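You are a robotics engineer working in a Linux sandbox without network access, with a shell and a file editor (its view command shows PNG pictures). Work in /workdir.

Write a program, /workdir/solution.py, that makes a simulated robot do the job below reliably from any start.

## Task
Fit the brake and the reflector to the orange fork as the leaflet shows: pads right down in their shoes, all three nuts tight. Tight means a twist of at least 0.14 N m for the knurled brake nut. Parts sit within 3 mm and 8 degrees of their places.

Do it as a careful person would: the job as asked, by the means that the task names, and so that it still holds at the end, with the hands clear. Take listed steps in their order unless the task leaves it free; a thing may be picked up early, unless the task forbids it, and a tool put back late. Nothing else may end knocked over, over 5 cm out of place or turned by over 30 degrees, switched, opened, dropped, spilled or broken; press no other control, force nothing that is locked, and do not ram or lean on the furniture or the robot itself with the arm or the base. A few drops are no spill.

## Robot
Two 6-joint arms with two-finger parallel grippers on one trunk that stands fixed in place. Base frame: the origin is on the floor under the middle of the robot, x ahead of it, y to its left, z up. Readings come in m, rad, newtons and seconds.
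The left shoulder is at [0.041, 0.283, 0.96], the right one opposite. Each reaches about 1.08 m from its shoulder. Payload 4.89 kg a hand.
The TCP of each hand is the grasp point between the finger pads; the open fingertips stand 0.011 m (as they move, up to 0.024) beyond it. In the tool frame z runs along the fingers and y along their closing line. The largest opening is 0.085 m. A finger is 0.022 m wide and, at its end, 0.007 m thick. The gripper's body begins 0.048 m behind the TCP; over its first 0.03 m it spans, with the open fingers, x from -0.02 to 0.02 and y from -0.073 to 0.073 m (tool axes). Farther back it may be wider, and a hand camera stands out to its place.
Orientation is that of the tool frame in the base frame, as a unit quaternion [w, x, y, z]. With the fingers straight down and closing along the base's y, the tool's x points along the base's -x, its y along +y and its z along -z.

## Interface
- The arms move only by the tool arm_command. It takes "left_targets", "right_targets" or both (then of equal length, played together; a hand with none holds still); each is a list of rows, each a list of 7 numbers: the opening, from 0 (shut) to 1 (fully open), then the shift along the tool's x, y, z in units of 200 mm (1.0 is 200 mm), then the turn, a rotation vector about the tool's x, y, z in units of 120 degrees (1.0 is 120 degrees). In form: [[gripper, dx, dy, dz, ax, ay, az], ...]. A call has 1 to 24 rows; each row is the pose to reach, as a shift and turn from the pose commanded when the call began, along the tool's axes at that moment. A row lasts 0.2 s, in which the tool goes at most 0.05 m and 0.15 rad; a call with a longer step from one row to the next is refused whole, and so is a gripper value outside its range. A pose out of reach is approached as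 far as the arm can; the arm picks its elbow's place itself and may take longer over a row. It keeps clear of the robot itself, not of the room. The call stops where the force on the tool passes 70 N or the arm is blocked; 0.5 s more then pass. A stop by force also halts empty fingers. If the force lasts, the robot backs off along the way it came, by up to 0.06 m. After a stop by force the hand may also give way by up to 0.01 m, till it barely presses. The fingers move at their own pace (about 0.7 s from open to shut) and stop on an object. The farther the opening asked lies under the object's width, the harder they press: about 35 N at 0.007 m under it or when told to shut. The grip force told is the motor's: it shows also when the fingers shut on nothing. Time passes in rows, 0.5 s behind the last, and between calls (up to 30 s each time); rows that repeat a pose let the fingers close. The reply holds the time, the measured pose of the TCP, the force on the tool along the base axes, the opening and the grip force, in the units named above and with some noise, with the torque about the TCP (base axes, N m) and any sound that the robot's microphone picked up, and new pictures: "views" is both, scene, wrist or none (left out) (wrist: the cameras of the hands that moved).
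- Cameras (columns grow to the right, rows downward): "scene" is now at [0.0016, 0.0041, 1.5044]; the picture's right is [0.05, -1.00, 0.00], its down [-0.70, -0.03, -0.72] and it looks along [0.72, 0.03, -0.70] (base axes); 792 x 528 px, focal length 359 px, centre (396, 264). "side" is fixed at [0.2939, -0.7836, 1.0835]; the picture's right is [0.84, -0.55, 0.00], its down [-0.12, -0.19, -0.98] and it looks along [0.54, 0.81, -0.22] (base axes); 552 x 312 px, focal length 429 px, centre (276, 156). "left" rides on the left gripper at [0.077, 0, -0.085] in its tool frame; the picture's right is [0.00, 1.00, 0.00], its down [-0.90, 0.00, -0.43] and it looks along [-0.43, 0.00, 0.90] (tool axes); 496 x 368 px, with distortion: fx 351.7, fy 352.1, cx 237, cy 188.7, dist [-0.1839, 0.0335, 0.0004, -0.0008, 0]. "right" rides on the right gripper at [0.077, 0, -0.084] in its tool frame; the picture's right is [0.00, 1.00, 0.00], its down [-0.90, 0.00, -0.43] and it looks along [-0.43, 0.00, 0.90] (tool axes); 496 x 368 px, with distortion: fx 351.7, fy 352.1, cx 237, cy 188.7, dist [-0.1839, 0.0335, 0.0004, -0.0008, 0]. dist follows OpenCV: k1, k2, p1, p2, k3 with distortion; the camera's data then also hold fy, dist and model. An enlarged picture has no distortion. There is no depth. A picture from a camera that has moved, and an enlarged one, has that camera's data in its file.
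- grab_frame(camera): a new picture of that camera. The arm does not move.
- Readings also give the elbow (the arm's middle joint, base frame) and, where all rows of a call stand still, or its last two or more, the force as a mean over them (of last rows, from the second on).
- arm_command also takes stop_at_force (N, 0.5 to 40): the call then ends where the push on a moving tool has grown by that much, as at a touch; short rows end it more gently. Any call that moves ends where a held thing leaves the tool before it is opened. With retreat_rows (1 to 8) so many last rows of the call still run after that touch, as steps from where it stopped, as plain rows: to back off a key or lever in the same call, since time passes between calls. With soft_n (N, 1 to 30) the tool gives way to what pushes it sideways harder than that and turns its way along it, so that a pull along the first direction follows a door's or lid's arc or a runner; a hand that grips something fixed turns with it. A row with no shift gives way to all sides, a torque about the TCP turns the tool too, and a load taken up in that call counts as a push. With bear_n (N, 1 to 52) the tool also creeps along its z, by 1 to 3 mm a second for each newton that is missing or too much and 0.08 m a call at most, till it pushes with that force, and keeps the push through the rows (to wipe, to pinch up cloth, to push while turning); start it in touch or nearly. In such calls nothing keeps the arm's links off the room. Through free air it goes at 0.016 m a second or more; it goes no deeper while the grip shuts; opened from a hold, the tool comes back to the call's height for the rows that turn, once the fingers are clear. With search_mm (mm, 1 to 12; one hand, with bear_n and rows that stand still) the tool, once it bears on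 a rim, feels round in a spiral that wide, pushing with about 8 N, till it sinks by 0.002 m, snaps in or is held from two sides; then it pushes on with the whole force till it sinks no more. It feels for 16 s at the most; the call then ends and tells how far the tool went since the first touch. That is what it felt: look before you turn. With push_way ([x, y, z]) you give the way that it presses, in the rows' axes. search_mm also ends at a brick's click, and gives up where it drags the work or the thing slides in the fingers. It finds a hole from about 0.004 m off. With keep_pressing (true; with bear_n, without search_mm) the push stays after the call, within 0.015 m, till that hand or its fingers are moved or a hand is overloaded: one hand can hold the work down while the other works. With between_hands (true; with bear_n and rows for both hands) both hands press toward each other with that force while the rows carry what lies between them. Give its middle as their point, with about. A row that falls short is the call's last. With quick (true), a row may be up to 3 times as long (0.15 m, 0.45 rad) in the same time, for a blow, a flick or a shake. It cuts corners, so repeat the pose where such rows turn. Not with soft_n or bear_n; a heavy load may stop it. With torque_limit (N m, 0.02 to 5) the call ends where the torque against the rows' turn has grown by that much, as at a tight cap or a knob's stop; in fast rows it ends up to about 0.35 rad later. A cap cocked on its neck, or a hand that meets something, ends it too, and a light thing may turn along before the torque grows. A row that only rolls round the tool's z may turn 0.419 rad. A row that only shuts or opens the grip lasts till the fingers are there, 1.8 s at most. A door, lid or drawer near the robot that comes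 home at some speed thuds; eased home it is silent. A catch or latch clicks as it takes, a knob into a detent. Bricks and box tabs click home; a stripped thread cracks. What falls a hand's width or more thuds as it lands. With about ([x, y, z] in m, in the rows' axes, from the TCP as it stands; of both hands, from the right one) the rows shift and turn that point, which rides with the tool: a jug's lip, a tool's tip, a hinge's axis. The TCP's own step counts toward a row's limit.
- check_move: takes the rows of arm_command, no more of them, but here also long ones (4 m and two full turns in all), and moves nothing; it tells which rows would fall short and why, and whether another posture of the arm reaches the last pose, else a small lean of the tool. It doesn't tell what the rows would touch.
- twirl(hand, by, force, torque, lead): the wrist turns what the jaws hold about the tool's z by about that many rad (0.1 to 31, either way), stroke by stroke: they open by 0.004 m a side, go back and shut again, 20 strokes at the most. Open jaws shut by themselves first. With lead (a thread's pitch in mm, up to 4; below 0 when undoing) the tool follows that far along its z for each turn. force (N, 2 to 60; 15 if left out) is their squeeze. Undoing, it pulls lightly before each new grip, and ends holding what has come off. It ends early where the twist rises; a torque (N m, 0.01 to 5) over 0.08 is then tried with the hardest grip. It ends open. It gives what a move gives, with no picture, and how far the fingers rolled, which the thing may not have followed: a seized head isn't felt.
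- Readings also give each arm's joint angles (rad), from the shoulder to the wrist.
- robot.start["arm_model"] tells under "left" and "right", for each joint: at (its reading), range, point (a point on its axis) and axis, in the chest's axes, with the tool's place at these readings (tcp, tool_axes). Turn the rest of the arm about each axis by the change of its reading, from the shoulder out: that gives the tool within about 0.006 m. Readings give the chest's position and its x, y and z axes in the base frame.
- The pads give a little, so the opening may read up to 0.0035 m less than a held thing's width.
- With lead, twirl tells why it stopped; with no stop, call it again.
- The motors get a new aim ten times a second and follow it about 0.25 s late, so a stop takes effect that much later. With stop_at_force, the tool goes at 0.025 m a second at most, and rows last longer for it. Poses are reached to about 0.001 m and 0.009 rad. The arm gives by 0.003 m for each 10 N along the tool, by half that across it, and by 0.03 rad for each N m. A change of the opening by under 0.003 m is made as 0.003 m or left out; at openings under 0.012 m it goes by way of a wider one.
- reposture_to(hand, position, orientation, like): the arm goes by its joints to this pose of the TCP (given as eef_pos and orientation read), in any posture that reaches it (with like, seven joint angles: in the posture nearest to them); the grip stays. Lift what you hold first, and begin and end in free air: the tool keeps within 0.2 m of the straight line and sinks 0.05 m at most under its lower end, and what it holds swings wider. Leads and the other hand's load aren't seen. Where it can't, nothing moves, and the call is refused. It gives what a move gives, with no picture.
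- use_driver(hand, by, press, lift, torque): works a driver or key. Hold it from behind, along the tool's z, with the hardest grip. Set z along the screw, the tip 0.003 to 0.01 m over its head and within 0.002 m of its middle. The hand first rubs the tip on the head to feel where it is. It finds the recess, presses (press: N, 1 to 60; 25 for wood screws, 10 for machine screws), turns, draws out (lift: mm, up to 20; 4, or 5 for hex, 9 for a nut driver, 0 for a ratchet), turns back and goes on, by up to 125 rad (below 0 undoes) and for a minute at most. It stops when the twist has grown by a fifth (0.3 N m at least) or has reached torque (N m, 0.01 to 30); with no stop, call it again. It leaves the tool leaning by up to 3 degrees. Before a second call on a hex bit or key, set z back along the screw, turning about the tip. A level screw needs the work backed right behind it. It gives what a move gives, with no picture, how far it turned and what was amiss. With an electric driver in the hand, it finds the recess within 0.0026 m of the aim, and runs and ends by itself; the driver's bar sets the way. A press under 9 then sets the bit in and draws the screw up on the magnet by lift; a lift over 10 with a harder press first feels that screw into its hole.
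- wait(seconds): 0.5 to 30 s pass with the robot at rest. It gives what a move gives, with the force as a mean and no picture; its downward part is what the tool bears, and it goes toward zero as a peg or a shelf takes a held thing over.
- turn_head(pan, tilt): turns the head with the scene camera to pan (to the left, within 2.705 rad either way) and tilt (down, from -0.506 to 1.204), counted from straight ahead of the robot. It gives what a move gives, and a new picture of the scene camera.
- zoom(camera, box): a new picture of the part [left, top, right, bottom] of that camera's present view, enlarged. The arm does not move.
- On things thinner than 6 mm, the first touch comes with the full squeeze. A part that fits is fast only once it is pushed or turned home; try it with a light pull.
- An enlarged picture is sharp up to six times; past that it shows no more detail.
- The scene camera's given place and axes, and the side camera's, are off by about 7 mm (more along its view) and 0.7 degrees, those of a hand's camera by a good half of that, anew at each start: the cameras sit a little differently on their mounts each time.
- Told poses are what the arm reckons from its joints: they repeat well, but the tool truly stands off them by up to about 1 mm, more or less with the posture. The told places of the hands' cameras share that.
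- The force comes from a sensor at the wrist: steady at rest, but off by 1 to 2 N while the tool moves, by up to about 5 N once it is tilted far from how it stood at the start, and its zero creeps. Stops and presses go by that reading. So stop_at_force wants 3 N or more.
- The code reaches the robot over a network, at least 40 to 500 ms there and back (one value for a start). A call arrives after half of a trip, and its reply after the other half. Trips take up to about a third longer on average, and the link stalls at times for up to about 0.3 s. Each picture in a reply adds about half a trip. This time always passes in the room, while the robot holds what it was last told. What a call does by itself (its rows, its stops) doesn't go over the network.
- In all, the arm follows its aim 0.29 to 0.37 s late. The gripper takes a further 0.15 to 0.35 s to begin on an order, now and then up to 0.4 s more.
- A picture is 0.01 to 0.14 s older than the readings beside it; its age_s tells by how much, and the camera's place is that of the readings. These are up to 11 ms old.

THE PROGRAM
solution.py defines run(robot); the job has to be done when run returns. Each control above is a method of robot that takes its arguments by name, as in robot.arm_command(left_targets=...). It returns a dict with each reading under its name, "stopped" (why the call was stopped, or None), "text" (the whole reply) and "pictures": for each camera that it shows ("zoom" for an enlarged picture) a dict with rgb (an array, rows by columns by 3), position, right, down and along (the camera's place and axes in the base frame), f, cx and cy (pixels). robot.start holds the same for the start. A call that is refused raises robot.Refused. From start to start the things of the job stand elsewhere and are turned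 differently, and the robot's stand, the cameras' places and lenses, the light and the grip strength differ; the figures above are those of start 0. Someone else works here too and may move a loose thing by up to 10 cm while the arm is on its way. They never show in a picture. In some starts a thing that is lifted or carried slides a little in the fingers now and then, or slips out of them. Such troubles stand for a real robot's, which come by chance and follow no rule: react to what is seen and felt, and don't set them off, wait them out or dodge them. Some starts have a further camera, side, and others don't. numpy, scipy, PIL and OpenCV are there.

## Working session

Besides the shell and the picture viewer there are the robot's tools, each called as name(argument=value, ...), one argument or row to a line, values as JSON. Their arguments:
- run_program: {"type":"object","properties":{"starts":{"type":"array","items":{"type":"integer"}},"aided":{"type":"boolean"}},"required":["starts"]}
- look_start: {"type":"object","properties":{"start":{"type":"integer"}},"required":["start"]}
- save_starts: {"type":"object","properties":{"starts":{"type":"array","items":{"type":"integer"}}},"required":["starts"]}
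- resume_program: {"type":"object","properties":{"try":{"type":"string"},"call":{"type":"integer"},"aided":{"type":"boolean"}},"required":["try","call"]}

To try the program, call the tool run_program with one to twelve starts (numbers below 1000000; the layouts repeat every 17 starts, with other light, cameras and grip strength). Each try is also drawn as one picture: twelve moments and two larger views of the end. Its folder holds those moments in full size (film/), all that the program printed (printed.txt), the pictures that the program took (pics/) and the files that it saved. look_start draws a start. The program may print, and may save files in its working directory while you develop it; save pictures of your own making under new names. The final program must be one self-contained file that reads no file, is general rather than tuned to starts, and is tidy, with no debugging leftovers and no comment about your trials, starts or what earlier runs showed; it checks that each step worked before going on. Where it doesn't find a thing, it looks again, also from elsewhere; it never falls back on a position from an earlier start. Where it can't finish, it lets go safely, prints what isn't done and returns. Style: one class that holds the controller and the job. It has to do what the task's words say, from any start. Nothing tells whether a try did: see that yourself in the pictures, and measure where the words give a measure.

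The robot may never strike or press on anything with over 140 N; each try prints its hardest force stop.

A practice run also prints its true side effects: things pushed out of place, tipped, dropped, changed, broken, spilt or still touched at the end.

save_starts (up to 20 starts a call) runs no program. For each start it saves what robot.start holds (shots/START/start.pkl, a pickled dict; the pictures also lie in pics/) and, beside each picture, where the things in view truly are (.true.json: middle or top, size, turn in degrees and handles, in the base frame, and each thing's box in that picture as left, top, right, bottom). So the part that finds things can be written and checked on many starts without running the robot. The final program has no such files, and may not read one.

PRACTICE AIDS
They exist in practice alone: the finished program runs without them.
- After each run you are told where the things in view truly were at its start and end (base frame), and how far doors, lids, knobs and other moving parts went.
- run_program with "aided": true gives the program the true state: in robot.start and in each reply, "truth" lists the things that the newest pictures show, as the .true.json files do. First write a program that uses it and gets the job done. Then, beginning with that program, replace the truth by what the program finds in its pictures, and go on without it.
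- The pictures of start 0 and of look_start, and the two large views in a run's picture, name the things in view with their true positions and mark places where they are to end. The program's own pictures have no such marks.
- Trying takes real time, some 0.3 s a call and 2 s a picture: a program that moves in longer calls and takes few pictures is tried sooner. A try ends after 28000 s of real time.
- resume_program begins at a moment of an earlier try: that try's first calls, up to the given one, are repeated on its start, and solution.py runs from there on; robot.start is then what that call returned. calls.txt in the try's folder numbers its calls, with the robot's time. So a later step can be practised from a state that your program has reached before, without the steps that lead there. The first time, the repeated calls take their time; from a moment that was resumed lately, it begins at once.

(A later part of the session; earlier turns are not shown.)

```bash
cd /workdir && ls && wc -l src/*.py dev/*.py && cat dev/make.sh
```

```text
dev
pics
runs
shots
solution.py
src
start0
   204 src/a_geom.py
   111 src/b_kit.py
   209 src/c_vision.py
   209 src/d_control.py
   427 src/e_job.py
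    47 dev/ba.py
   110 dev/edge.py
    12 dev/go.py
    67 dev/harness.py
  1160 dev/job.py
    45 dev/kin.py
    76 dev/lib.py
    35 dev/meas.py
    14 dev/mont.py
    25 dev/off.py
    24 dev/plancheck.py
    31 dev/shapes1.py
    35 dev/shapes2.py
    19 dev/shapes3.py
    12 dev/sitecheck.py
    12 dev/t1.py
    12 dev/x1.py
    18 dev/x2.py
    18 dev/x3.py
    18 dev/x4.py
    12 dev/x5.py
    12 dev/x6.py
     4 dev/y1.py
     6 dev/y2.py
    26 dev/y3.py
     5 dev/y4.py
  3015 total
#!/bin/bash
# usage: make.sh [dev-tail]; builds dev/job.py and solution.py
cd /workdir; cat src/[a-e]_*.py > dev/job.py
if [ -n "$1" ]; then printf 'import sys; sys.path.insert(0,"/workdir/dev")\n' > solution.py; cat dev/job.py dev/harness.py "$1" >> solution.py; else cp dev/job.py solution.py; fi
```

```bash
cd /workdir && cat src/a_geom.py src/b_kit.py
```

```text
"""Fit the rim brake and the reflector to the fork in its jig.

Lengths are in mm, angles in rad, and a pose is a 4 x 4 matrix. The kit's frame
lies on the board, midway between the two brake studs, with x toward the crown.
A part's frame lies at its leading end, with z up once it is fitted.
"""
import itertools
from types import SimpleNamespace as Record

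import cv2
import numpy as np
from numpy.linalg import inv, norm
from scipy.optimize import least_squares
from scipy.spatial.transform import Rotation

HANDS = ("left", "right")
DEG = np.pi / 180
UP = np.array([0.0, 0.0, 1.0])
SHOULDERS = {"left": np.array([60, 420, 960]), "right": np.array([60, -420, 960])}


# ------------------------------------------------------------------ poses and arms

def unit(v):
    return v / np.maximum(norm(v, axis=-1, keepdims=True), 1e-12)


def twist(values):
    """Poses from rows of a shift and a rotation vector."""
    values = np.asarray(values, float)
    poses = np.broadcast_to(np.eye(4), values.shape[:-1] + (4, 4)).copy()
    poses[..., :3, :3] = Rotation.from_rotvec(values[..., 3:]).as_matrix()
    poses[..., :3, 3] = values[..., :3]
    return poses


def untwist(pose):
    return np.r_[pose[:3, 3], Rotation.from_matrix(pose[:3, :3]).as_rotvec()]


def shift(x=0.0, y=0.0, z=0.0):
    return twist([x, y, z, 0, 0, 0])


def turn(x=0.0, y=0.0, z=0.0):
    return twist([0, 0, 0, x, y, z])


def from_axes(x, y, z, origin):
    pose = np.eye(4)
    pose[:3] = np.column_stack([x, y, z, origin])
    left, _, right = np.linalg.svd(pose[:3, :3])
    pose[:3, :3] = left @ right
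    return pose


def carry(pose, points):
    """Points given in a pose's frame, in the frame around it; takes a stack of poses too."""
    return points @ np.swapaxes(pose[..., :3, :3], -1, -2) + pose[..., None, :3, 3]


def swung(axis, pose, start, end, step=0.14):
    """A pose turned round the z of `axis` in even steps from one angle to another."""
    angles = np.linspace(start, end, int(abs(end - start) / step) + 2)
    return axis @ twist(np.outer(angles, [0, 0, 0, 0, 0, 1])) @ inv(axis) @ pose


def leaning(lean, heading):
    """The tool leaning toward a heading, its closing line level and its camera on top."""
    return turn(z=heading) @ turn(y=-lean) @ turn(x=np.pi)


def wrist_joints(hand, tools):
    """Where the three joints of the wrist lie at these tool poses, from the hand back to the forearm."""
    side = 1 if hand == "right" else -1
    last = tools[..., :3, 3] - 242 * tools[..., :3, 2]
    way = last - SHOULDERS[hand]
    pan = np.arctan2(way[..., 1], way[..., 0]) - side * np.arcsin(np.minimum(1, 134 / norm(way[..., :2], axis=-1)))
    across = np.stack([-np.sin(pan), np.cos(pan), 0 * pan], -1)
    middle = last - 100 * unit(np.cross(tools[..., :3, 2], across))
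    return np.stack([last, middle, middle - side * 134 * across], -2)


def posture(hand, tools):
    """The roll of the last joint at these tool poses, and the reach to spare (below 0: none)."""
    last, middle, first = np.moveaxis(wrist_joints(hand, tools), -2, 0)
    roll = np.arctan2(((last - middle) * tools[..., :3, 1]).sum(-1), ((middle - last) * tools[..., :3, 0]).sum(-1))
    bent = abs((unit(middle - first) * tools[..., :3, 2]).sum(-1)) < 0.92
    return roll, np.where(bent, 816 - norm(first - SHOULDERS[hand], axis=-1), -1.0)


def reach(hand, tools):
    """The reach to spare, or below 0 where the last joint is too near its stop."""
    roll, spare = posture(hand, tools)
    return np.where(abs(roll) < 2.95, spare, -1.0)


# ------------------------------------------------------------------ shapes

def circle(radius, x=0.0, y=0.0, corners=32):
    angles = (np.arange(corners) + 0.5) * 2 * np.pi / corners
    return np.c_[x + radius * np.cos(angles), y + radius * np.sin(angles)]


def oblong(x0, x1, y0, y1):
    return np.array([(x0, y0), (x1, y0), (x1, y1), (x0, y1)], float)


def prism(outline, z0, z1, upper=None, axes=(0, 1, 2)):
    """A convex solid between two outlines."""
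    ends = (outline, z0), (outline if upper is None else upper, z1)
    return [np.c_[np.array(flat, float), np.full(len(flat), z)][:, axes] for flat, z in ends]


def box(x0, x1, y0, y1, z0, z1):
    return prism(oblong(x0, x1, y0, y1), z0, z1)


def rod(radius, z0, z1, x=0.0, y=0.0, tip=None):
    return prism(circle(radius, x, y), z0, z1, circle(tip or radius, x, y))


def rim(outline, z):
    """An edge in an upward face, such as the mouth of a hole."""
    return prism(outline, z, z)[:1]


def moved(pose, pieces):
    return [[carry(pose, end) for end in piece] for piece in pieces]


def make_shape(pieces, step=1.5):
    """Convex solids, and points along their edges with the two faces that meet there."""
    solids, edges = [], []
    for piece in pieces:
        low, high = piece[0], piece[-1]
        low_next, high_next, n = np.roll(low, -1, 0), np.roll(high, -1, 0), len(low)
        if len(piece) == 1:
            up = unit(np.cross(low[1] - low[0], low[2] - low[1]))
            edges += [(a, b, up, up, False, -1) for a, b in zip(low, low_next)]
            continue
        lid = np.cross(low[1] - low[0], low[2] - low[1])
        faces = unit(np.vstack([np.cross(low_next - low, high - low), lid, lid]))
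        anchors, corners = np.vstack([low, low[0], high[0]]), np.vstack(piece)
        middle = corners.mean(0)
        faces *= np.sign(((anchors - middle) * faces).sum(1))[:, None]
        for i in range(n):
            edges += [(low[i], low_next[i], faces[i], faces[n], False, len(solids)),
                      (high[i], high_next[i], faces[i], faces[n + 1], False, len(solids)),
                      (low[i], high[i], faces[i], faces[(i - 1) % n], n > 12, len(solids))]
        solids.append(Record(faces=faces, levels=(faces * anchors).sum(1), middle=middle,
                             radius=norm(corners - middle, axis=1).max()))
    start, end, face_a, face_b, smooth, owner = (np.array(column) for column in zip(*edges))
    counts = np.maximum(1, np.round(norm(end - start, axis=1) / step)).astype(int)
    edge = np.repeat(np.arange(len(start)), counts)
    part = np.concatenate([(np.arange(count) + 0.5) / count for count in counts])
    points = start[edge] + (end - start)[edge] * part[:, None]
    bare = np.ones(len(points), bool)
    for index, solid in enumerate(solids):
        bare &= np.isin(owner[edge], (index, -1)) | (outside([solid], points) > 0.1)
    edge = edge[bare]
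    return Record(solids=solids, points=points[bare], along=unit(end - start)[edge],
                  face_a=face_a[edge], face_b=face_b[edge], smooth=smooth[edge])


def outside(solids, points):
    """About how far each point lies outside the solids."""
    return np.min([(points @ solid.faces.T - solid.levels).max(-1) for solid in solids], 0)


def filling(shape, count):
    """Points spread evenly through a shape."""
    cloud = np.random.default_rng(0).uniform(shape.points.min(0), shape.points.max(0), (40 * count, 3))
    return cloud[outside(shape.solids, cloud) < 0][:count]


def hidden(solids, points, eye):
    """Which points have one of the solids between themselves and the eye."""
    covered, rays = np.zeros(len(points), bool), unit(points - eye)
    for solid in solids:
        offset = solid.middle - eye
        near = np.flatnonzero(offset @ offset - (rays @ offset) ** 2 < solid.radius ** 2)
        if len(near):
            rate = (eye - points[near]) @ solid.faces.T
            cross = (solid.levels - 0.08 - points[near] @ solid.faces.T) / np.where(rate, rate, 1e-9)
            covered[near] |= np.where(rate < 0, cross, 0).max(1).clip(0) < np.where(rate < 0, 1, cross).min(1)
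    return covered


def finger_tip(gap):
    """How far the fingertips stand beyond the TCP."""
    return 24 - 13 * (max(gap - 10, 0) / 75) ** 2


def finger_boxes(gap):
    """The finger on the tool's +y side, as boxes."""
    tip, half = finger_tip(gap), gap / 2
    return [(-11, 11, half, half + 7, tip - 38, tip), (-8, 8, half, half + 14, tip - 50, tip - 9),
            (-20, 20, half, half + 27, -50, tip - 42)]


def fingers(gap):
    finger = [box(*sides) for sides in finger_boxes(gap)]
    return make_shape(finger + moved(turn(z=np.pi), finger), 50)


# ------------------------------------------------------------------ the kit

def brake_arm(side):
    """The cradle arm has its shoe on the side +1, the clamp arm on the side -1."""
    pieces = [rod(11.5, 0, 16), rod(1.4, -3.3, 0, x=-9),
              prism([(0, -8.4), (42, -7.2), (42, 6.1), (0, 8.4)], 6.9, 16),
              prism([(42, -7.2), (102.5, 2.2), (102.5, 9.5), (42, 6.1)], 6.9, 16),
              prism(circle(3, 30, 11, 16), 4, 16.3, axes=(0, 2, 1)), box(25.6, 34.4, -13.6, -6, 6.5, 15.5),
              box(21, 39, 16.3, 19.5, -33, 16), box(21, 39, 16.3, 24.1, -35, -33),
              prism([(21, 19.5), (23.5, 19.5), (25, 24.1), (21, 24.1)], -33, 16),
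              prism([(39, 19.5), (36.5, 19.5), (35, 24.1), (39, 24.1)], -33, 16),
              box(96, 107.7, 0, 11.8, 5.6, 17) if side > 0 else prism(circle(5.7, 97.6, 5.9, 6), 16, 19.8)]
    return moved(np.diag([1, side, 1, 1]), pieces) + [rim(circle(5.1), 16)]


def pad():
    whole = [(-6, -3.93), (6, -3.93), (3.8, 3.93), (-3.8, 3.93)]
    end = [(-4.8, -3.05), (4.8, -3.05), (2.55, 3.05), (-2.55, 3.05)]
    return [prism(end, 0, 1.8, whole), prism(whole, 2, 58), prism(whole, 58.2, 60, end)]


def booster():
    angles = np.linspace(-122, 122, 25) * DEG
    spine = np.c_[29.9 + 51.7 * np.cos(angles), 50 * np.sin(angles)]
    out = 8.9 * unit(np.c_[50 * np.cos(angles), 51.7 * np.sin(angles)])
    inner, outer = spine - out, spine + out
    return ([prism([inner[i], outer[i], outer[i + 1], inner[i + 1]], 0, 5) for i in range(len(angles) - 1)]
            + [piece for y in (-42, 42) for piece in (rod(9, 0, 5, y=y), rim(circle(3.5, y=y), 5))])


def reflector():
    body = [(28, -22), (32, -26), (60, -26), (64, -22), (64, 22), (60, 26), (32, 26), (28, 22)]
    return [box(-9, 29, -9, 9, 0, 3), prism(body, 0, 8), box(30.4, 61.5, -23.5, 23.5, 8, 10.1),
            rim(circle(3.5), 3), rim(circle(2.95, 19), 3)]


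def ring(radius, height):
    return [rod(radius, 0, height), rim(circle(3.95), height)]


def boss():
    return [box(-14, 12, -11, 11, -5, 0), rod(4, 0, 15.7), rod(3, 15.7, 41.2), rod(3, 41.2, 43, tip=2),
            rim(oblong(-11, -7, -2, 2), 0)]


def crown():
    return [box(-10, 52, -9.4, 9.4, -8, 0), rod(3, 0, 11.5), rod(3, 11.5, 13, tip=2), rod(2.5, 0, 5.5, x=19)]


def rest():
    return [rod(6, 0, 42), rod(4, 42, 50), box(69, 81, -15, 15, 0, 47)]


def pocket():
    return [box(-11, 11, -8.7, 8.7, 0, 14), rim(oblong(-7, 7, -4.7, 4.7), 14)]


def tubes(radius, height, *bends):
    """Level tubes from each point of the board to the next."""
    return [moved(shift(x0, y0, height) @ turn(z=np.arctan2(y1 - y0, x1 - x0)) @ turn(y=np.pi / 2),
                  [prism(circle(radius, corners=16), 0, np.hypot(x1 - x0, y1 - y0))])[0]
            for (x0, y0), (x1, y1) in zip(bends, bends[1:])]


def make_thing(name, pieces, pose, **more):
    """Something on the board, with a thinned cloud of its points for keeping clear of it."""
    shape = make_shape(pieces)
    cloud = shape.points[np.unique(np.round(shape.points / 2), axis=0, return_index=True)[1]]
    return Record(name=name, pieces=pieces, shape=shape, pose=pose, cloud=cloud, **more)


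def make_part(name, pieces, colour, home, sites, marks=((0, 0, 0),), sight=0.0, is_round=False, stands=()):
    """A loose part. Each site is a point between two faces to grip, their heading, their distance and a cost.

    As it is fitted, the camera should see its marks, looking `sight` away from straight down.
    """
    part = make_thing(name, pieces, home, colour=colour, sites=sites, marks=np.array(marks, float), sight=sight,
                      is_round=is_round, stands=stands, fitted=False, last_seen=None)
    part.filling = filling(part.shape, 70)
    part.middle = shift(*part.filling.mean(0))
    part.size = norm(part.shape.points - part.middle[:3, 3], axis=1).max()
    return part


def make_seat(base, pose, depth, drop=0.0, push=0.0, threaded=False):
    """A place on a base, reached straight down through `depth`.

    The last `drop` of that is left to gravity, or else the part is pushed home with `push` newtons.
    """
    return Record(base=base, pose=pose, depth=depth, drop=drop, push=push, threaded=threaded)


def ground(points):
    """The height to stay above at these points of the kit's frame, allowing for clutter off the board."""
    aside, back = abs(points[..., 0]), points[..., 1]
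    zones = [aside > 690, back > 150, (aside > 460) & (back > -60), (aside < 226) & (abs(back) < 70),
             (aside < 424) & (back > -239)]
    return np.select(zones, [1000, 260, 130, 6, 0], -9)


BENCH_HEIGHT = 740
NEAR, FAR, CROWN = shift(0, -42, 66), shift(0, 42, 66), shift(135, 0, 68)
STUDS = moved(NEAR, boss()) + moved(FAR, boss()) + moved(CROWN, crown())
LEGS = [tube for side in (-1, 1) for tube in tubes(11.5, 48, *np.array(
    [(-240, 52), (70, 46), (95, 39), (113, 22), (119, 0)]) * [1, side])]
PLATE = [box(-190, 225, -68, 68, 0, 6)]
JIG = (LEGS + PLATE + tubes(19, 48, (120, 0), (150, 0)) + tubes(15, 48, (150, 0), (255, 0))
       + [box(75, 87, -7, 7, 6, 96), box(205, 219, -18, 18, 6, 66), box(202, 222, -22, 22, 6, 46)]
       + [box(-178, -150, y - 17, y + 17, 6, 67) for y in (-51, 51)])
```

```bash
cd /workdir && cat src/c_vision.py src/d_control.py
```

```text
# ------------------------------------------------------------------ pictures

def make_view(picture, mount=np.eye(4), screens=()):
    """An undistorted picture with its camera, and the shapes that stand in its way."""
    told = from_axes(picture["right"], picture["down"], picture["along"], 1000 * np.array(picture["position"]))
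    image = cv2.GaussianBlur(np.log(picture["rgb"].astype("f4") + 25), (0, 0), 0.7)
    return Record(rgb=picture["rgb"], image=image, told=told, camera=told @ mount, f=picture["f"],
                  centre=np.array([picture["cx"], picture["cy"]]) - 0.5, screens=list(screens), edges=None)


def project(view, points):
    local = (points - view.camera[:3, 3]) @ view.camera[:3, :3]
    return local[..., :2] / np.maximum(local[..., 2:], 1) * view.f + view.centre


def in_frame(view, pixels):
    return ((pixels > 3) & (pixels < np.array(view.rgb.shape[1::-1]) - 4)).all(-1)


def pixel_index(view, pixels):
    index = np.clip(pixels + 0.5, 0, np.array(view.rgb.shape[1::-1]) - 1).astype(int)
    return index[..., 1], index[..., 0]


def pixels_per_mm(view, point):
    return view.f / norm(point - view.camera[:3, 3])


def calibrate(views):
    """How a hand's camera truly sits on its mount, from the points that several views share.

    Gives that pose and the points, or None where the views share too few.
    """
    sift, features, pairs = cv2.SIFT_create(contrastThreshold=0.015), [], []
    for view in views:
        spots, looks = sift.detectAndCompute(cv2.cvtColor(view.rgb, cv2.COLOR_RGB2GRAY), None)
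        if len(spots) > 10:
            flat = (np.array([spot.pt for spot in spots]) - 0.25 - view.centre) / view.f
            features.append((view.told, np.c_[flat, np.ones(len(flat))], looks))
    for (told_a, rays_a, looks_a), (told_b, rays_b, looks_b) in itertools.combinations(features, 2):
        if norm((told_a - told_b)[:3, 3]) > 20:
            pairs += [(told_a, rays_a[best.queryIdx], told_b, rays_b[best.trainIdx])
                      for best, second in cv2.BFMatcher().knnMatch(looks_a, looks_b, k=2)
                      if best.distance < 0.7 * second.distance]
    if len(pairs) < 60:
        return None
    told_a, rays_a, told_b, rays_b = (np.array(column) for column in zip(*pairs))

    def crossings(values):
        a, b = told_a @ twist(values), told_b @ twist(values)
        way_a, way_b = np.einsum("nij,nj->ni", a[:, :3, :3], rays_a), np.einsum("nij,nj->ni", b[:, :3, :3], rays_b)
        across, base = np.cross(way_a, way_b), (b - a)[:, :3, 3]
        depth = (np.cross(base, way_b) * across).sum(1) / (across ** 2).sum(1)
        return (unit(across) * base).sum(1) * 220 / depth, a[:, :3, 3] + way_a * depth[:, None], depth

    values, usual = np.zeros(6), np.repeat([50, 0.1], 3)
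    misses, _, depth = crossings(values)
    sound = (abs(misses) < 12) & (depth > 80) & (depth < 450)
    for scale in (3, 1, 0.3):
        values = least_squares(lambda v: np.r_[crossings(v)[0][sound], v / usual], values,
                               loss="cauchy", f_scale=scale, x_scale=usual).x
    misses, points, _ = crossings(values)
    points = points[sound & (abs(misses) < 0.5)]
    return (twist(values), points) if len(points) > 50 else None


def visible(view, shape, pose, screens=()):
    """The numbers of the shape's edge points that show in a view."""
    eye = view.camera[None, :3, 3]
    own_eye = carry(inv(pose), eye)[0]
    sight = unit(own_eye - shape.points)
    front_a, front_b = (sight * shape.face_a).sum(1) > 0, (sight * shape.face_b).sum(1) > 0
    seen = np.flatnonzero(np.where(shape.smooth, front_a != front_b, front_a | front_b)
                          & (abs((sight * shape.along).sum(1)) < 0.96)
                          & in_frame(view, project(view, carry(pose, shape.points))))
    for other, place in [(shape, pose)] + [screen for screen in (*view.screens, *screens) if screen[0] is not shape]:
        points = carry(inv(place) @ pose, shape.points[seen])
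        seen = seen[~hidden(other.solids, points, carry(inv(place), eye)[0])]
    return seen


def edge_distances(view):
    """For each of eight directions, how far each pixel is from an edge that runs that way."""
    if view.edges is None:
        smooth = cv2.GaussianBlur(view.image, (0, 0), 1.0)
        dx, dy = (cv2.Sobel(smooth, cv2.CV_32F, *order) * 1000 for order in ((1, 0), (0, 1)))
        level = max(2.5 * np.median(np.hypot(dx, dy).max(2)), 120)
        on_edge = cv2.Canny(dx.astype("i2"), dy.astype("i2"), 0.7 * level, 1.4 * level, L2gradient=True) > 0
        way = np.arctan2(-2 * (dx * dy).sum(2), (dy ** 2 - dx ** 2).sum(2))
        view.edges = np.array([
            cv2.distanceTransform(np.uint8(~(on_edge & (np.cos(way - k * np.pi / 4) > 0.7))), cv2.DIST_L2, 3)
            for k in range(8)])
    return view.edges


def edge_scores(views, shape, poses, tolerance, screens=()):
    """For poses much like the first, the share of the shape's edges that the pictures bear out."""
    hits = [np.zeros((len(poses), 10))]
    for view in views:
        seen = visible(view, shape, poses[0], screens)
        seen = seen[::1 + len(seen) // 250]
        pixels = project(view, carry(poses, shape.points[seen]))
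        way = project(view, carry(poses, shape.points[seen] + shape.along[seen])) - pixels
        sector = np.round(np.arctan2(way[..., 1], way[..., 0]) * 8 / np.pi).astype(int) % 8
        distance = edge_distances(view)[(sector, *pixel_index(view, pixels))]
        hits.append(1 / (1 + (distance / max(1, tolerance * pixels_per_mm(view, poses[0, :3, 3]))) ** 2))
    return np.hstack(hits).mean(1)


def edge_planes(view, shape, pose, seen, span):
    """Seek a picture's edge within span of each point: planes through the eye, and their weights."""
    points = carry(pose, shape.points[seen])
    pixels = project(view, points)
    along = unit(project(view, points + shape.along[seen] @ pose[:3, :3].T) - pixels)
    across, scale = along[:, ::-1] * [-1, 1], pixels_per_mm(view, points.mean(0))
    width = max(span * scale, 2)
    steps, profile = np.arange(-np.ceil(width) - 1.5, np.ceil(width) + 1.6, 0.5), 0
    for aside in np.array([-1, 0, 1]) * max(1, 0.4 * scale):
        grid = (pixels[:, None] + across[:, None] * steps[:, None] + along[:, None] * aside).astype("f4")
        profile = profile + cv2.remap(view.image, grid, None, cv2.INTER_LINEAR, borderMode=cv2.BORDER_REPLICATE) / 3
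    slope, steps = norm(profile[:, 2:] - profile[:, :-2], axis=2), steps[2:-2]
    before, here, after = slope[:, :-2], slope[:, 1:-1], slope[:, 2:]
    merit = np.where((here >= before) & (here >= after), np.sqrt(here) * np.exp(-(steps / width) ** 2), 0)
    best = np.arange(len(seen)), merit.argmax(1)
    offset = steps[best[1]] + 0.25 * (before - after)[best] / np.minimum((before - 2 * here + after)[best], -1e-9)
    level = ((pixels - view.centre) * across).sum(1) + offset
    planes = unit(np.c_[across, -level / view.f]) @ view.camera[:3, :3].T
    return planes, np.where(merit[best] > 0, np.minimum(1, here[best] / 0.08), 0)


def fit(views, shape, guess, slack, about=None, screens=()):
    """The pose near a guess at which a shape's edges lie on those in the pictures, and how well.

    slack is the likely error of the guess, along and about the axes of the frame `about`.
    """
    about = guess if about is None else about
    slack, rest, rng = np.maximum(slack, 1e-4), inv(about) @ guess, np.random.default_rng(0)
    extent = max(norm(carry(rest, shape.points).std(0)), 4)
    tolerance, herd = slack[:3].max() / 2, np.zeros((1, 6))
    spread = 1.3 * slack
    while tolerance > 0.3:
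        herd = np.vstack([herd, herd[rng.integers(len(herd), size=700)] + spread * rng.normal(size=(700, 6))])
        scores = edge_scores(views, shape, about @ twist(herd) @ rest, tolerance, screens)
        herd = herd[np.argsort(0.002 * ((herd / slack) ** 2).sum(1) - scores)[:25]]
        spread = np.minimum(0.5 * slack, tolerance * np.repeat([1, 1 / extent], 3))
        tolerance *= 0.65
    values = herd[0]
    for span in (1.2, 0.8, 0.6, 0.4, 0.4):
        pose, rows = about @ twist(values) @ rest, [np.zeros((0, 8))]
        for view in views:
            seen = visible(view, shape, pose, screens)
            if len(seen):
                planes, weights = edge_planes(view, shape, pose, seen, span)
                points = carry(pose, shape.points[seen])
                own, arms = planes @ about[:3, :3], carry(inv(about), points) - values[:3]
                misses = ((points - view.camera[:3, 3]) * planes).sum(1)
                rows.append(np.c_[own, np.cross(arms, own), misses, weights])
        rows, change = np.vstack(rows), np.zeros(6)
        slopes, misses, weights = rows[:, :6], rows[:, 6], rows[:, 7]
        for _ in range(5):
            weighed = slopes.T * weights ** 2 / (1 + ((misses + slopes @ change) * 3 / span) ** 2) / 0.5 ** 2
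            change = -np.linalg.solve(weighed @ slopes + np.diag(slack ** -2), weighed @ misses + values / slack ** 2)
        values = values + change
    pose = about @ twist(values) @ rest
    return pose, edge_scores(views, shape, pose[None], 0.4, screens)[0]


def tint(view, colour):
    """How much each pixel has a colour, from 0 to 1; most of them count against the board's wood."""
    red, green, blue = cv2.split(view.image)
    warmth, redness, yellowness = (hue - np.median(hue) for hue in (red - blue, red - green, green - blue))
    shade = {"orange": (red - blue - 0.8) / 0.3, "blue": (blue - red - 0.05) / 0.2,
             "grey": (-warmth - 0.06) / 0.15, "red": (redness - 0.25) / 0.25,
             "brass": (yellowness - 0.1) / 0.2}[colour]
    return shade.clip(0, 1)


def hunt(views, cues, poses, jitter, coarse, count=4):
    """Up to `count` unlike poses, bred from the given ones, that put points on blobs of their colour.

    cues are pairs of a colour and points in the thing's frame; jitter weighs the base's six axes.
    """
    rng, middle = np.random.default_rng(0), np.vstack([points for _, points in cues]).mean(0)
    corners = np.vstack([points[:12] for _, points in cues])
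    extent = max(norm(corners.std(0)), 6)
    tints = [(view, points, tint(view, colour)) for view in views for colour, points in cues]
    for blur in np.geomspace(coarse, coarse / 6, 9):
        scores = np.zeros(len(poses))
        for view, points, shade in tints:
            scale = pixels_per_mm(view, poses[:, :3, 3].mean(0))
            blobs = (cv2.GaussianBlur(shade, (0, 0), 0.6 * blur * scale)
                     - cv2.GaussianBlur(shade, (0, 0), (1.2 * blur + 0.6 * coarse) * scale))
            pixels = project(view, carry(poses, points))
            scores += (blobs[pixel_index(view, pixels)] * in_frame(view, pixels)).mean(1) / len(tints)
        order = np.argsort(-scores)[:3000]
        marks, leaders = carry(poses[order], corners), []
        while len(order) and len(leaders) < 4 * count:
            leaders.append(order[0])
            unlike = norm(marks - marks[0], axis=2).mean(1) > 0.4 * extent
            order, marks = order[unlike], marks[unlike]
        best, scores = poses[leaders], scores[leaders]
        steps = twist(rng.normal(size=(200 * len(best), 6)) * jitter * blur * np.repeat([0.7, 0.7 / extent], 3))
        poses = np.repeat(best, 200, 0)
        pivots = carry(poses, middle[None])[:, 0]
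        steps[:, :3, 3] += pivots - np.einsum("nij,nj->ni", steps[:, :3, :3], pivots)
        poses = np.vstack([best, steps @ poses])
    return best[:count], scores[:count]


# ------------------------------------------------------------------ the robot and the job

class BrakeFitter:
    """Drives the two arms and does the leaflet's steps. A RuntimeError ends the job."""

    def __init__(self, robot):
        self.robot, self.reply = robot, robot.start
        self.aim = {hand: self.tool(hand) for hand in HANDS}
        self.opening = {hand: self.gap(hand) for hand in HANDS}
        self.lens = {hand: robot.start["pictures"][hand] for hand in HANDS}
        self.eye = {hand: inv(self.tool(hand)) @ make_view(self.lens[hand]).told for hand in HANDS}
        self.mount = {hand: np.eye(4) for hand in HANDS}
        self.hand = self.load = self.grip = self.kit = None
        self.lay_out()

    # ---- readings

    def tool(self, hand):
        w, x, y, z = self.reply[f"{hand}_orientation"]
        return twist(np.r_[1000 * np.array(self.reply[f"{hand}_eef_pos"]), Rotation.from_quat([x, y, z, w]).as_rotvec()])

    def gap(self, hand):
        return 1000 * self.reply[f"{hand}_finger_gap"]

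    def force(self):
        return np.array(self.reply[f"{self.hand}_wrist_force"])

    # ---- motion of the hand in use

    def play(self, steps, **options):
        """Go through pairs of a tool pose and an opening; says whether one of the options stopped that."""
        hand = self.hand
        for first in range(0, len(steps), 20):
            batch, back = steps[first:first + 20], inv(self.aim[hand])
            rows = [[min(1.0, opening / 85), *(untwist(back @ pose) / np.repeat([200, 120 * DEG], 3)).tolist()]
                    for pose, opening in batch]
            self.reply = self.robot.arm_command(**{f"{hand}_targets": rows}, **options)
            self.aim[hand], self.opening[hand] = batch[-1]
            self.take_bearings(0 if self.reply["stopped"] else 5)
            if self.load is not None and abs(self.gap(hand) - self.width + 1) > 3.5:
                self.lose(self.load, self.tool(hand) @ self.grip)
            if self.reply["stopped"]:
                if not options:
                    raise RuntimeError(self.reply["stopped"])
                return True
        return False

    def take_bearings(self, tolerance):
        """Reckon from where the tool stands, if that is farther than this from where it was sent."""
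        stray = untwist(inv(self.aim[self.hand]) @ self.tool(self.hand))
        if max(norm(stray[:3]), 100 * norm(stray[3:])) > tolerance:
            self.aim[self.hand] = self.tool(self.hand)

    def follow(self, poses, **options):
        return self.play([(pose, self.opening[self.hand]) for pose in poses], **options)

    def line(self, start, goal, step=40):
        """Poses along a straight way, each within one row of the last."""
        way, swing = (goal - start)[:3, 3], untwist(inv(start) @ goal)[3:]
        count = int(max(norm(way) / step, norm(swing) / 0.13)) + 1
        return [shift(*way * part) @ start @ turn(*swing * part) for part in np.arange(1, count + 1) / count]

    def move(self, goal, step=40, **options):
        return self.follow(self.line(self.aim[self.hand], goal, step), **options)

    def settle(self, goal, grip, size, tolerance):
        """Come down to the goal till a thing of this size, held with this grip, is right over its place."""
        aim, points = goal, carry(grip, np.array([[0, size, 0], [0, -size, 0]]))
        for _ in range(6):
            self.follow(self.line(self.aim[self.hand], shift(z=4) @ aim) + [shift(z=2) @ aim, aim])
            tool = self.tool(self.hand)
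            if norm((carry(tool, points) - carry(goal, points))[:, :2], axis=1).max() < tolerance:
                break
            aim = self.aim[self.hand] @ twist(0.8 * untwist(inv(tool) @ goal))

    def set_opening(self, opening):
        self.play([(self.aim[self.hand], opening)])

    def crossing(self, start, goal):
        """Poses between two in free air, spinning the way round that the last joint allows."""
        leans, spins = [], []
        for pose in (start, goal):
            hinge = np.cross(-UP, pose[:3, 2])
            leans.append(unit(hinge) * np.arctan2(norm(hinge), -pose[2, 2]))
            upright = turn(*-leans[-1]) @ pose
            spins.append(np.arctan2(upright[1, 0], upright[0, 0]))
        way, swing = (goal - start)[:3, 3], leans[1] - leans[0]
        for spin in (spins[1] - spins[0] + np.pi) % (2 * np.pi) - np.pi + np.array([0, -2, 2]) * np.pi:
            count = int(max(norm(way) / 36, (norm(swing) + abs(spin)) / 0.13)) + 1
            poses = np.array([shift(*start[:3, 3] + way * part) @ turn(*leans[0] + swing * part)
                              @ turn(z=spins[0] + spin * part) @ turn(x=np.pi) for part in np.linspace(0, 1, count + 1)])
            if abs(np.diff(posture(self.hand, poses)[0])).max() < 1.5:
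                return poses
        raise RuntimeError("the wrist has no way to its next pose")

    def travel(self, goal, land=True):
        """Rise as far as needed, cross, and come down to the goal or stay clear above it."""
        start = self.aim[self.hand]
        level, cloud = self.crossing(start, goal), self.obstacles()
        for floor in min(start[2, 3], goal[2, 3]) + np.arange(0, 301, 15):
            poses = level.copy()
            poses[:, 2, 3] = np.maximum(poses[:, 2, 3], floor)
            for _ in range(40):
                poses[posture(self.hand, poses)[1] < 2, 0, 3] -= 3
            between = [pose for a, b in zip(poses, poses[1:]) for pose in self.line(a, b, 12)]
            if self.kit is None or all(self.clearance(self.hand, inv(self.kit) @ pose, 85 if self.load is None else
                                                      self.gap(self.hand), cloud, self.load) > 7 for pose in between):
                break
        stops = [start, *poses] + [goal] * land
        self.follow([pose for a, b in zip(stops, stops[1:]) if abs(a - b).max() > 1e-3 for pose in self.line(a, b, 45)])
        self.take_bearings(1)

    def use(self, hand):
        """Make this the hand in use, with the other one out of the way."""
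        if self.hand not in (None, hand):
            self.park()
        self.hand = hand

    def park(self):
        side = 1 if self.hand == "left" else -1
        self.travel(shift(560, 400 * side, 1040) @ leaning(0.2, -0.9 * side))

    # ---- keeping clear

    def things(self, *left_out):
        return [thing for thing in self.fixtures + self.parts
                if thing.pose is not None and not any(thing is other for other in (self.load, *left_out))]

    def obstacles(self, *left_out):
        return np.vstack([carry(thing.pose, thing.cloud) for thing in self.things(*left_out)])

    def clearance(self, hand, tool, gap, cloud, load=None):
        """About how far the hand and wrist stay from the cloud and the ground, all in the kit's frame."""
        boxes = np.array(finger_boxes(gap) + [(-20, 20, 0, gap / 2 + 31, -78, -48), (-38, 38, 0, 63, -165, -78),
                                              (40, 100, 0, 45, -118, -68), (-46, 46, 0, 46, -290, -165)])
        middles, halves = (boxes[:, 1::2] + boxes[:, ::2]) / 2, (boxes[:, 1::2] - boxes[:, ::2]) / 2
        corners = (middles[:, None] + halves[:, None] * list(itertools.product((-1, 1), repeat=3))).reshape(-1, 3)
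        corners = carry(tool, np.vstack([corners, corners * [1, -1, 1]]))
        joints = carry(inv(self.kit), wrist_joints(hand, self.kit @ tool))
        lowest = np.vstack([corners] + [joints + 62 * np.array(way) for way in
                                        ((0, 0, -1), (1, 0, 0), (-1, 0, 0), (0, 1, 0))])
        least = (lowest[:, 2] - ground(lowest)).min()
        low = cloud[cloud[:, 2] > lowest[:, 2].min() - 12]
        if len(low):
            least = min(least, norm(low[:, None] - joints, axis=2).min() - 62)
            near = carry(inv(tool), low)
            near = near[(abs(near[:, :2]) < 112).all(1) & (near[:, 2] < 36)]
            near[:, 1] = abs(near[:, 1])
            least = (abs(near[:, None] - middles) - halves).max(2).min(initial=least)
        if load is not None:
            least = min(least, self.part_clearance(load, tool @ self.grip, cloud))
        return least

    def part_clearance(self, part, pose, cloud):
        near = carry(inv(pose), cloud[norm(cloud - (pose @ part.middle)[:3, 3], axis=1) < part.size + 12])
        points = carry(pose, part.cloud)
        return outside(part.shape.solids, near).min(initial=(points[:, 2] - ground(points)).min())

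    # ---- looking

    def look(self, point=None, half=None):
        """A view from the hand in use, whole or enlarged to show `half` mm each way from a point."""
        hand, lens = self.hand, self.lens[self.hand]
        size = np.array(lens["rgb"].shape[1::-1], float)
        centre = extent = size / 2
        if point is not None:
            local = carry(inv(self.tool(hand) @ self.eye[hand] @ self.mount[hand]), point[None])[0]
            flat = local[:2] / local[2]
            bent = flat * (1 + lens["dist"][0] * (flat @ flat) + lens["dist"][1] * (flat @ flat) ** 2)
            extent = size * np.clip(lens["f"] * half / local[2] / size[1], 1 / 11, 0.5)
            centre = np.clip(bent * lens["f"] + [lens["cx"], lens["cy"]], extent, size - extent)
        shown = self.robot.zoom(camera=hand, box=[*(centre - extent).tolist(), *(centre + extent).tolist()])
        screens = [(fingers(self.gap(hand)), self.tool(hand))]
        if self.load is not None:
            screens.append((self.load.shape, self.tool(hand) @ self.grip))
        return make_view(shown["pictures"]["zoom"], self.mount[hand], screens)

    def vantages(self, hand, point, distance):
        """Tool poses that the hand can take with its camera on a point, from unlike sides and distances."""
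        side, cloud = (-1 if hand == "left" else 1), self.obstacles()
        for lean, heading, farther in ((25, 40, 0.2), (50, 35, -0.1), (45, 100, 0.15), (-5, 100, -0.1), (-5, 35, 0.1),
                                       (62, 70, 0.1), (62, 35, 0.25), (45, 65, -0.1), (25, 75, 0)):
            pose = leaning(lean * DEG, side * heading * DEG)
            pose = shift(*point - (pose @ self.eye[hand] @ shift(z=distance * (1 + farther)))[:3, 3]) @ pose
            if reach(hand, pose) > 4 and self.clearance(hand, inv(self.kit) @ pose, 85, cloud) > 20:
                yield pose

    def inspect(self, point, half, count, distance=210):
        """Views of a point of the kit's frame from several sides."""
        point, views = carry(self.kit, np.array([point]))[0], []
        self.opening[self.hand] = 85
        for pose in itertools.islice(self.vantages(self.hand, point, distance), count):
            self.travel(pose)
            views.append(self.look(point, half))
        return views

    def look_twice(self, tool, point, half):
        """Two views of a point from either side of a tool pose, drawn back so that the fingers hide little."""
        views = []
        for back, aside in ((45, 30), (30, -25)):
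            self.travel(shift(*aside * unit(tool[:2, 1]) - back * unit(tool[:2, 0])) @ tool, land=False)
            views.append(self.look(point, half))
        return views

    def screens(self, *left_out):
        """What on the board may hide a thing from the camera."""
        return [(thing.shape, self.kit @ thing.pose) for thing in self.things(*left_out)]
```

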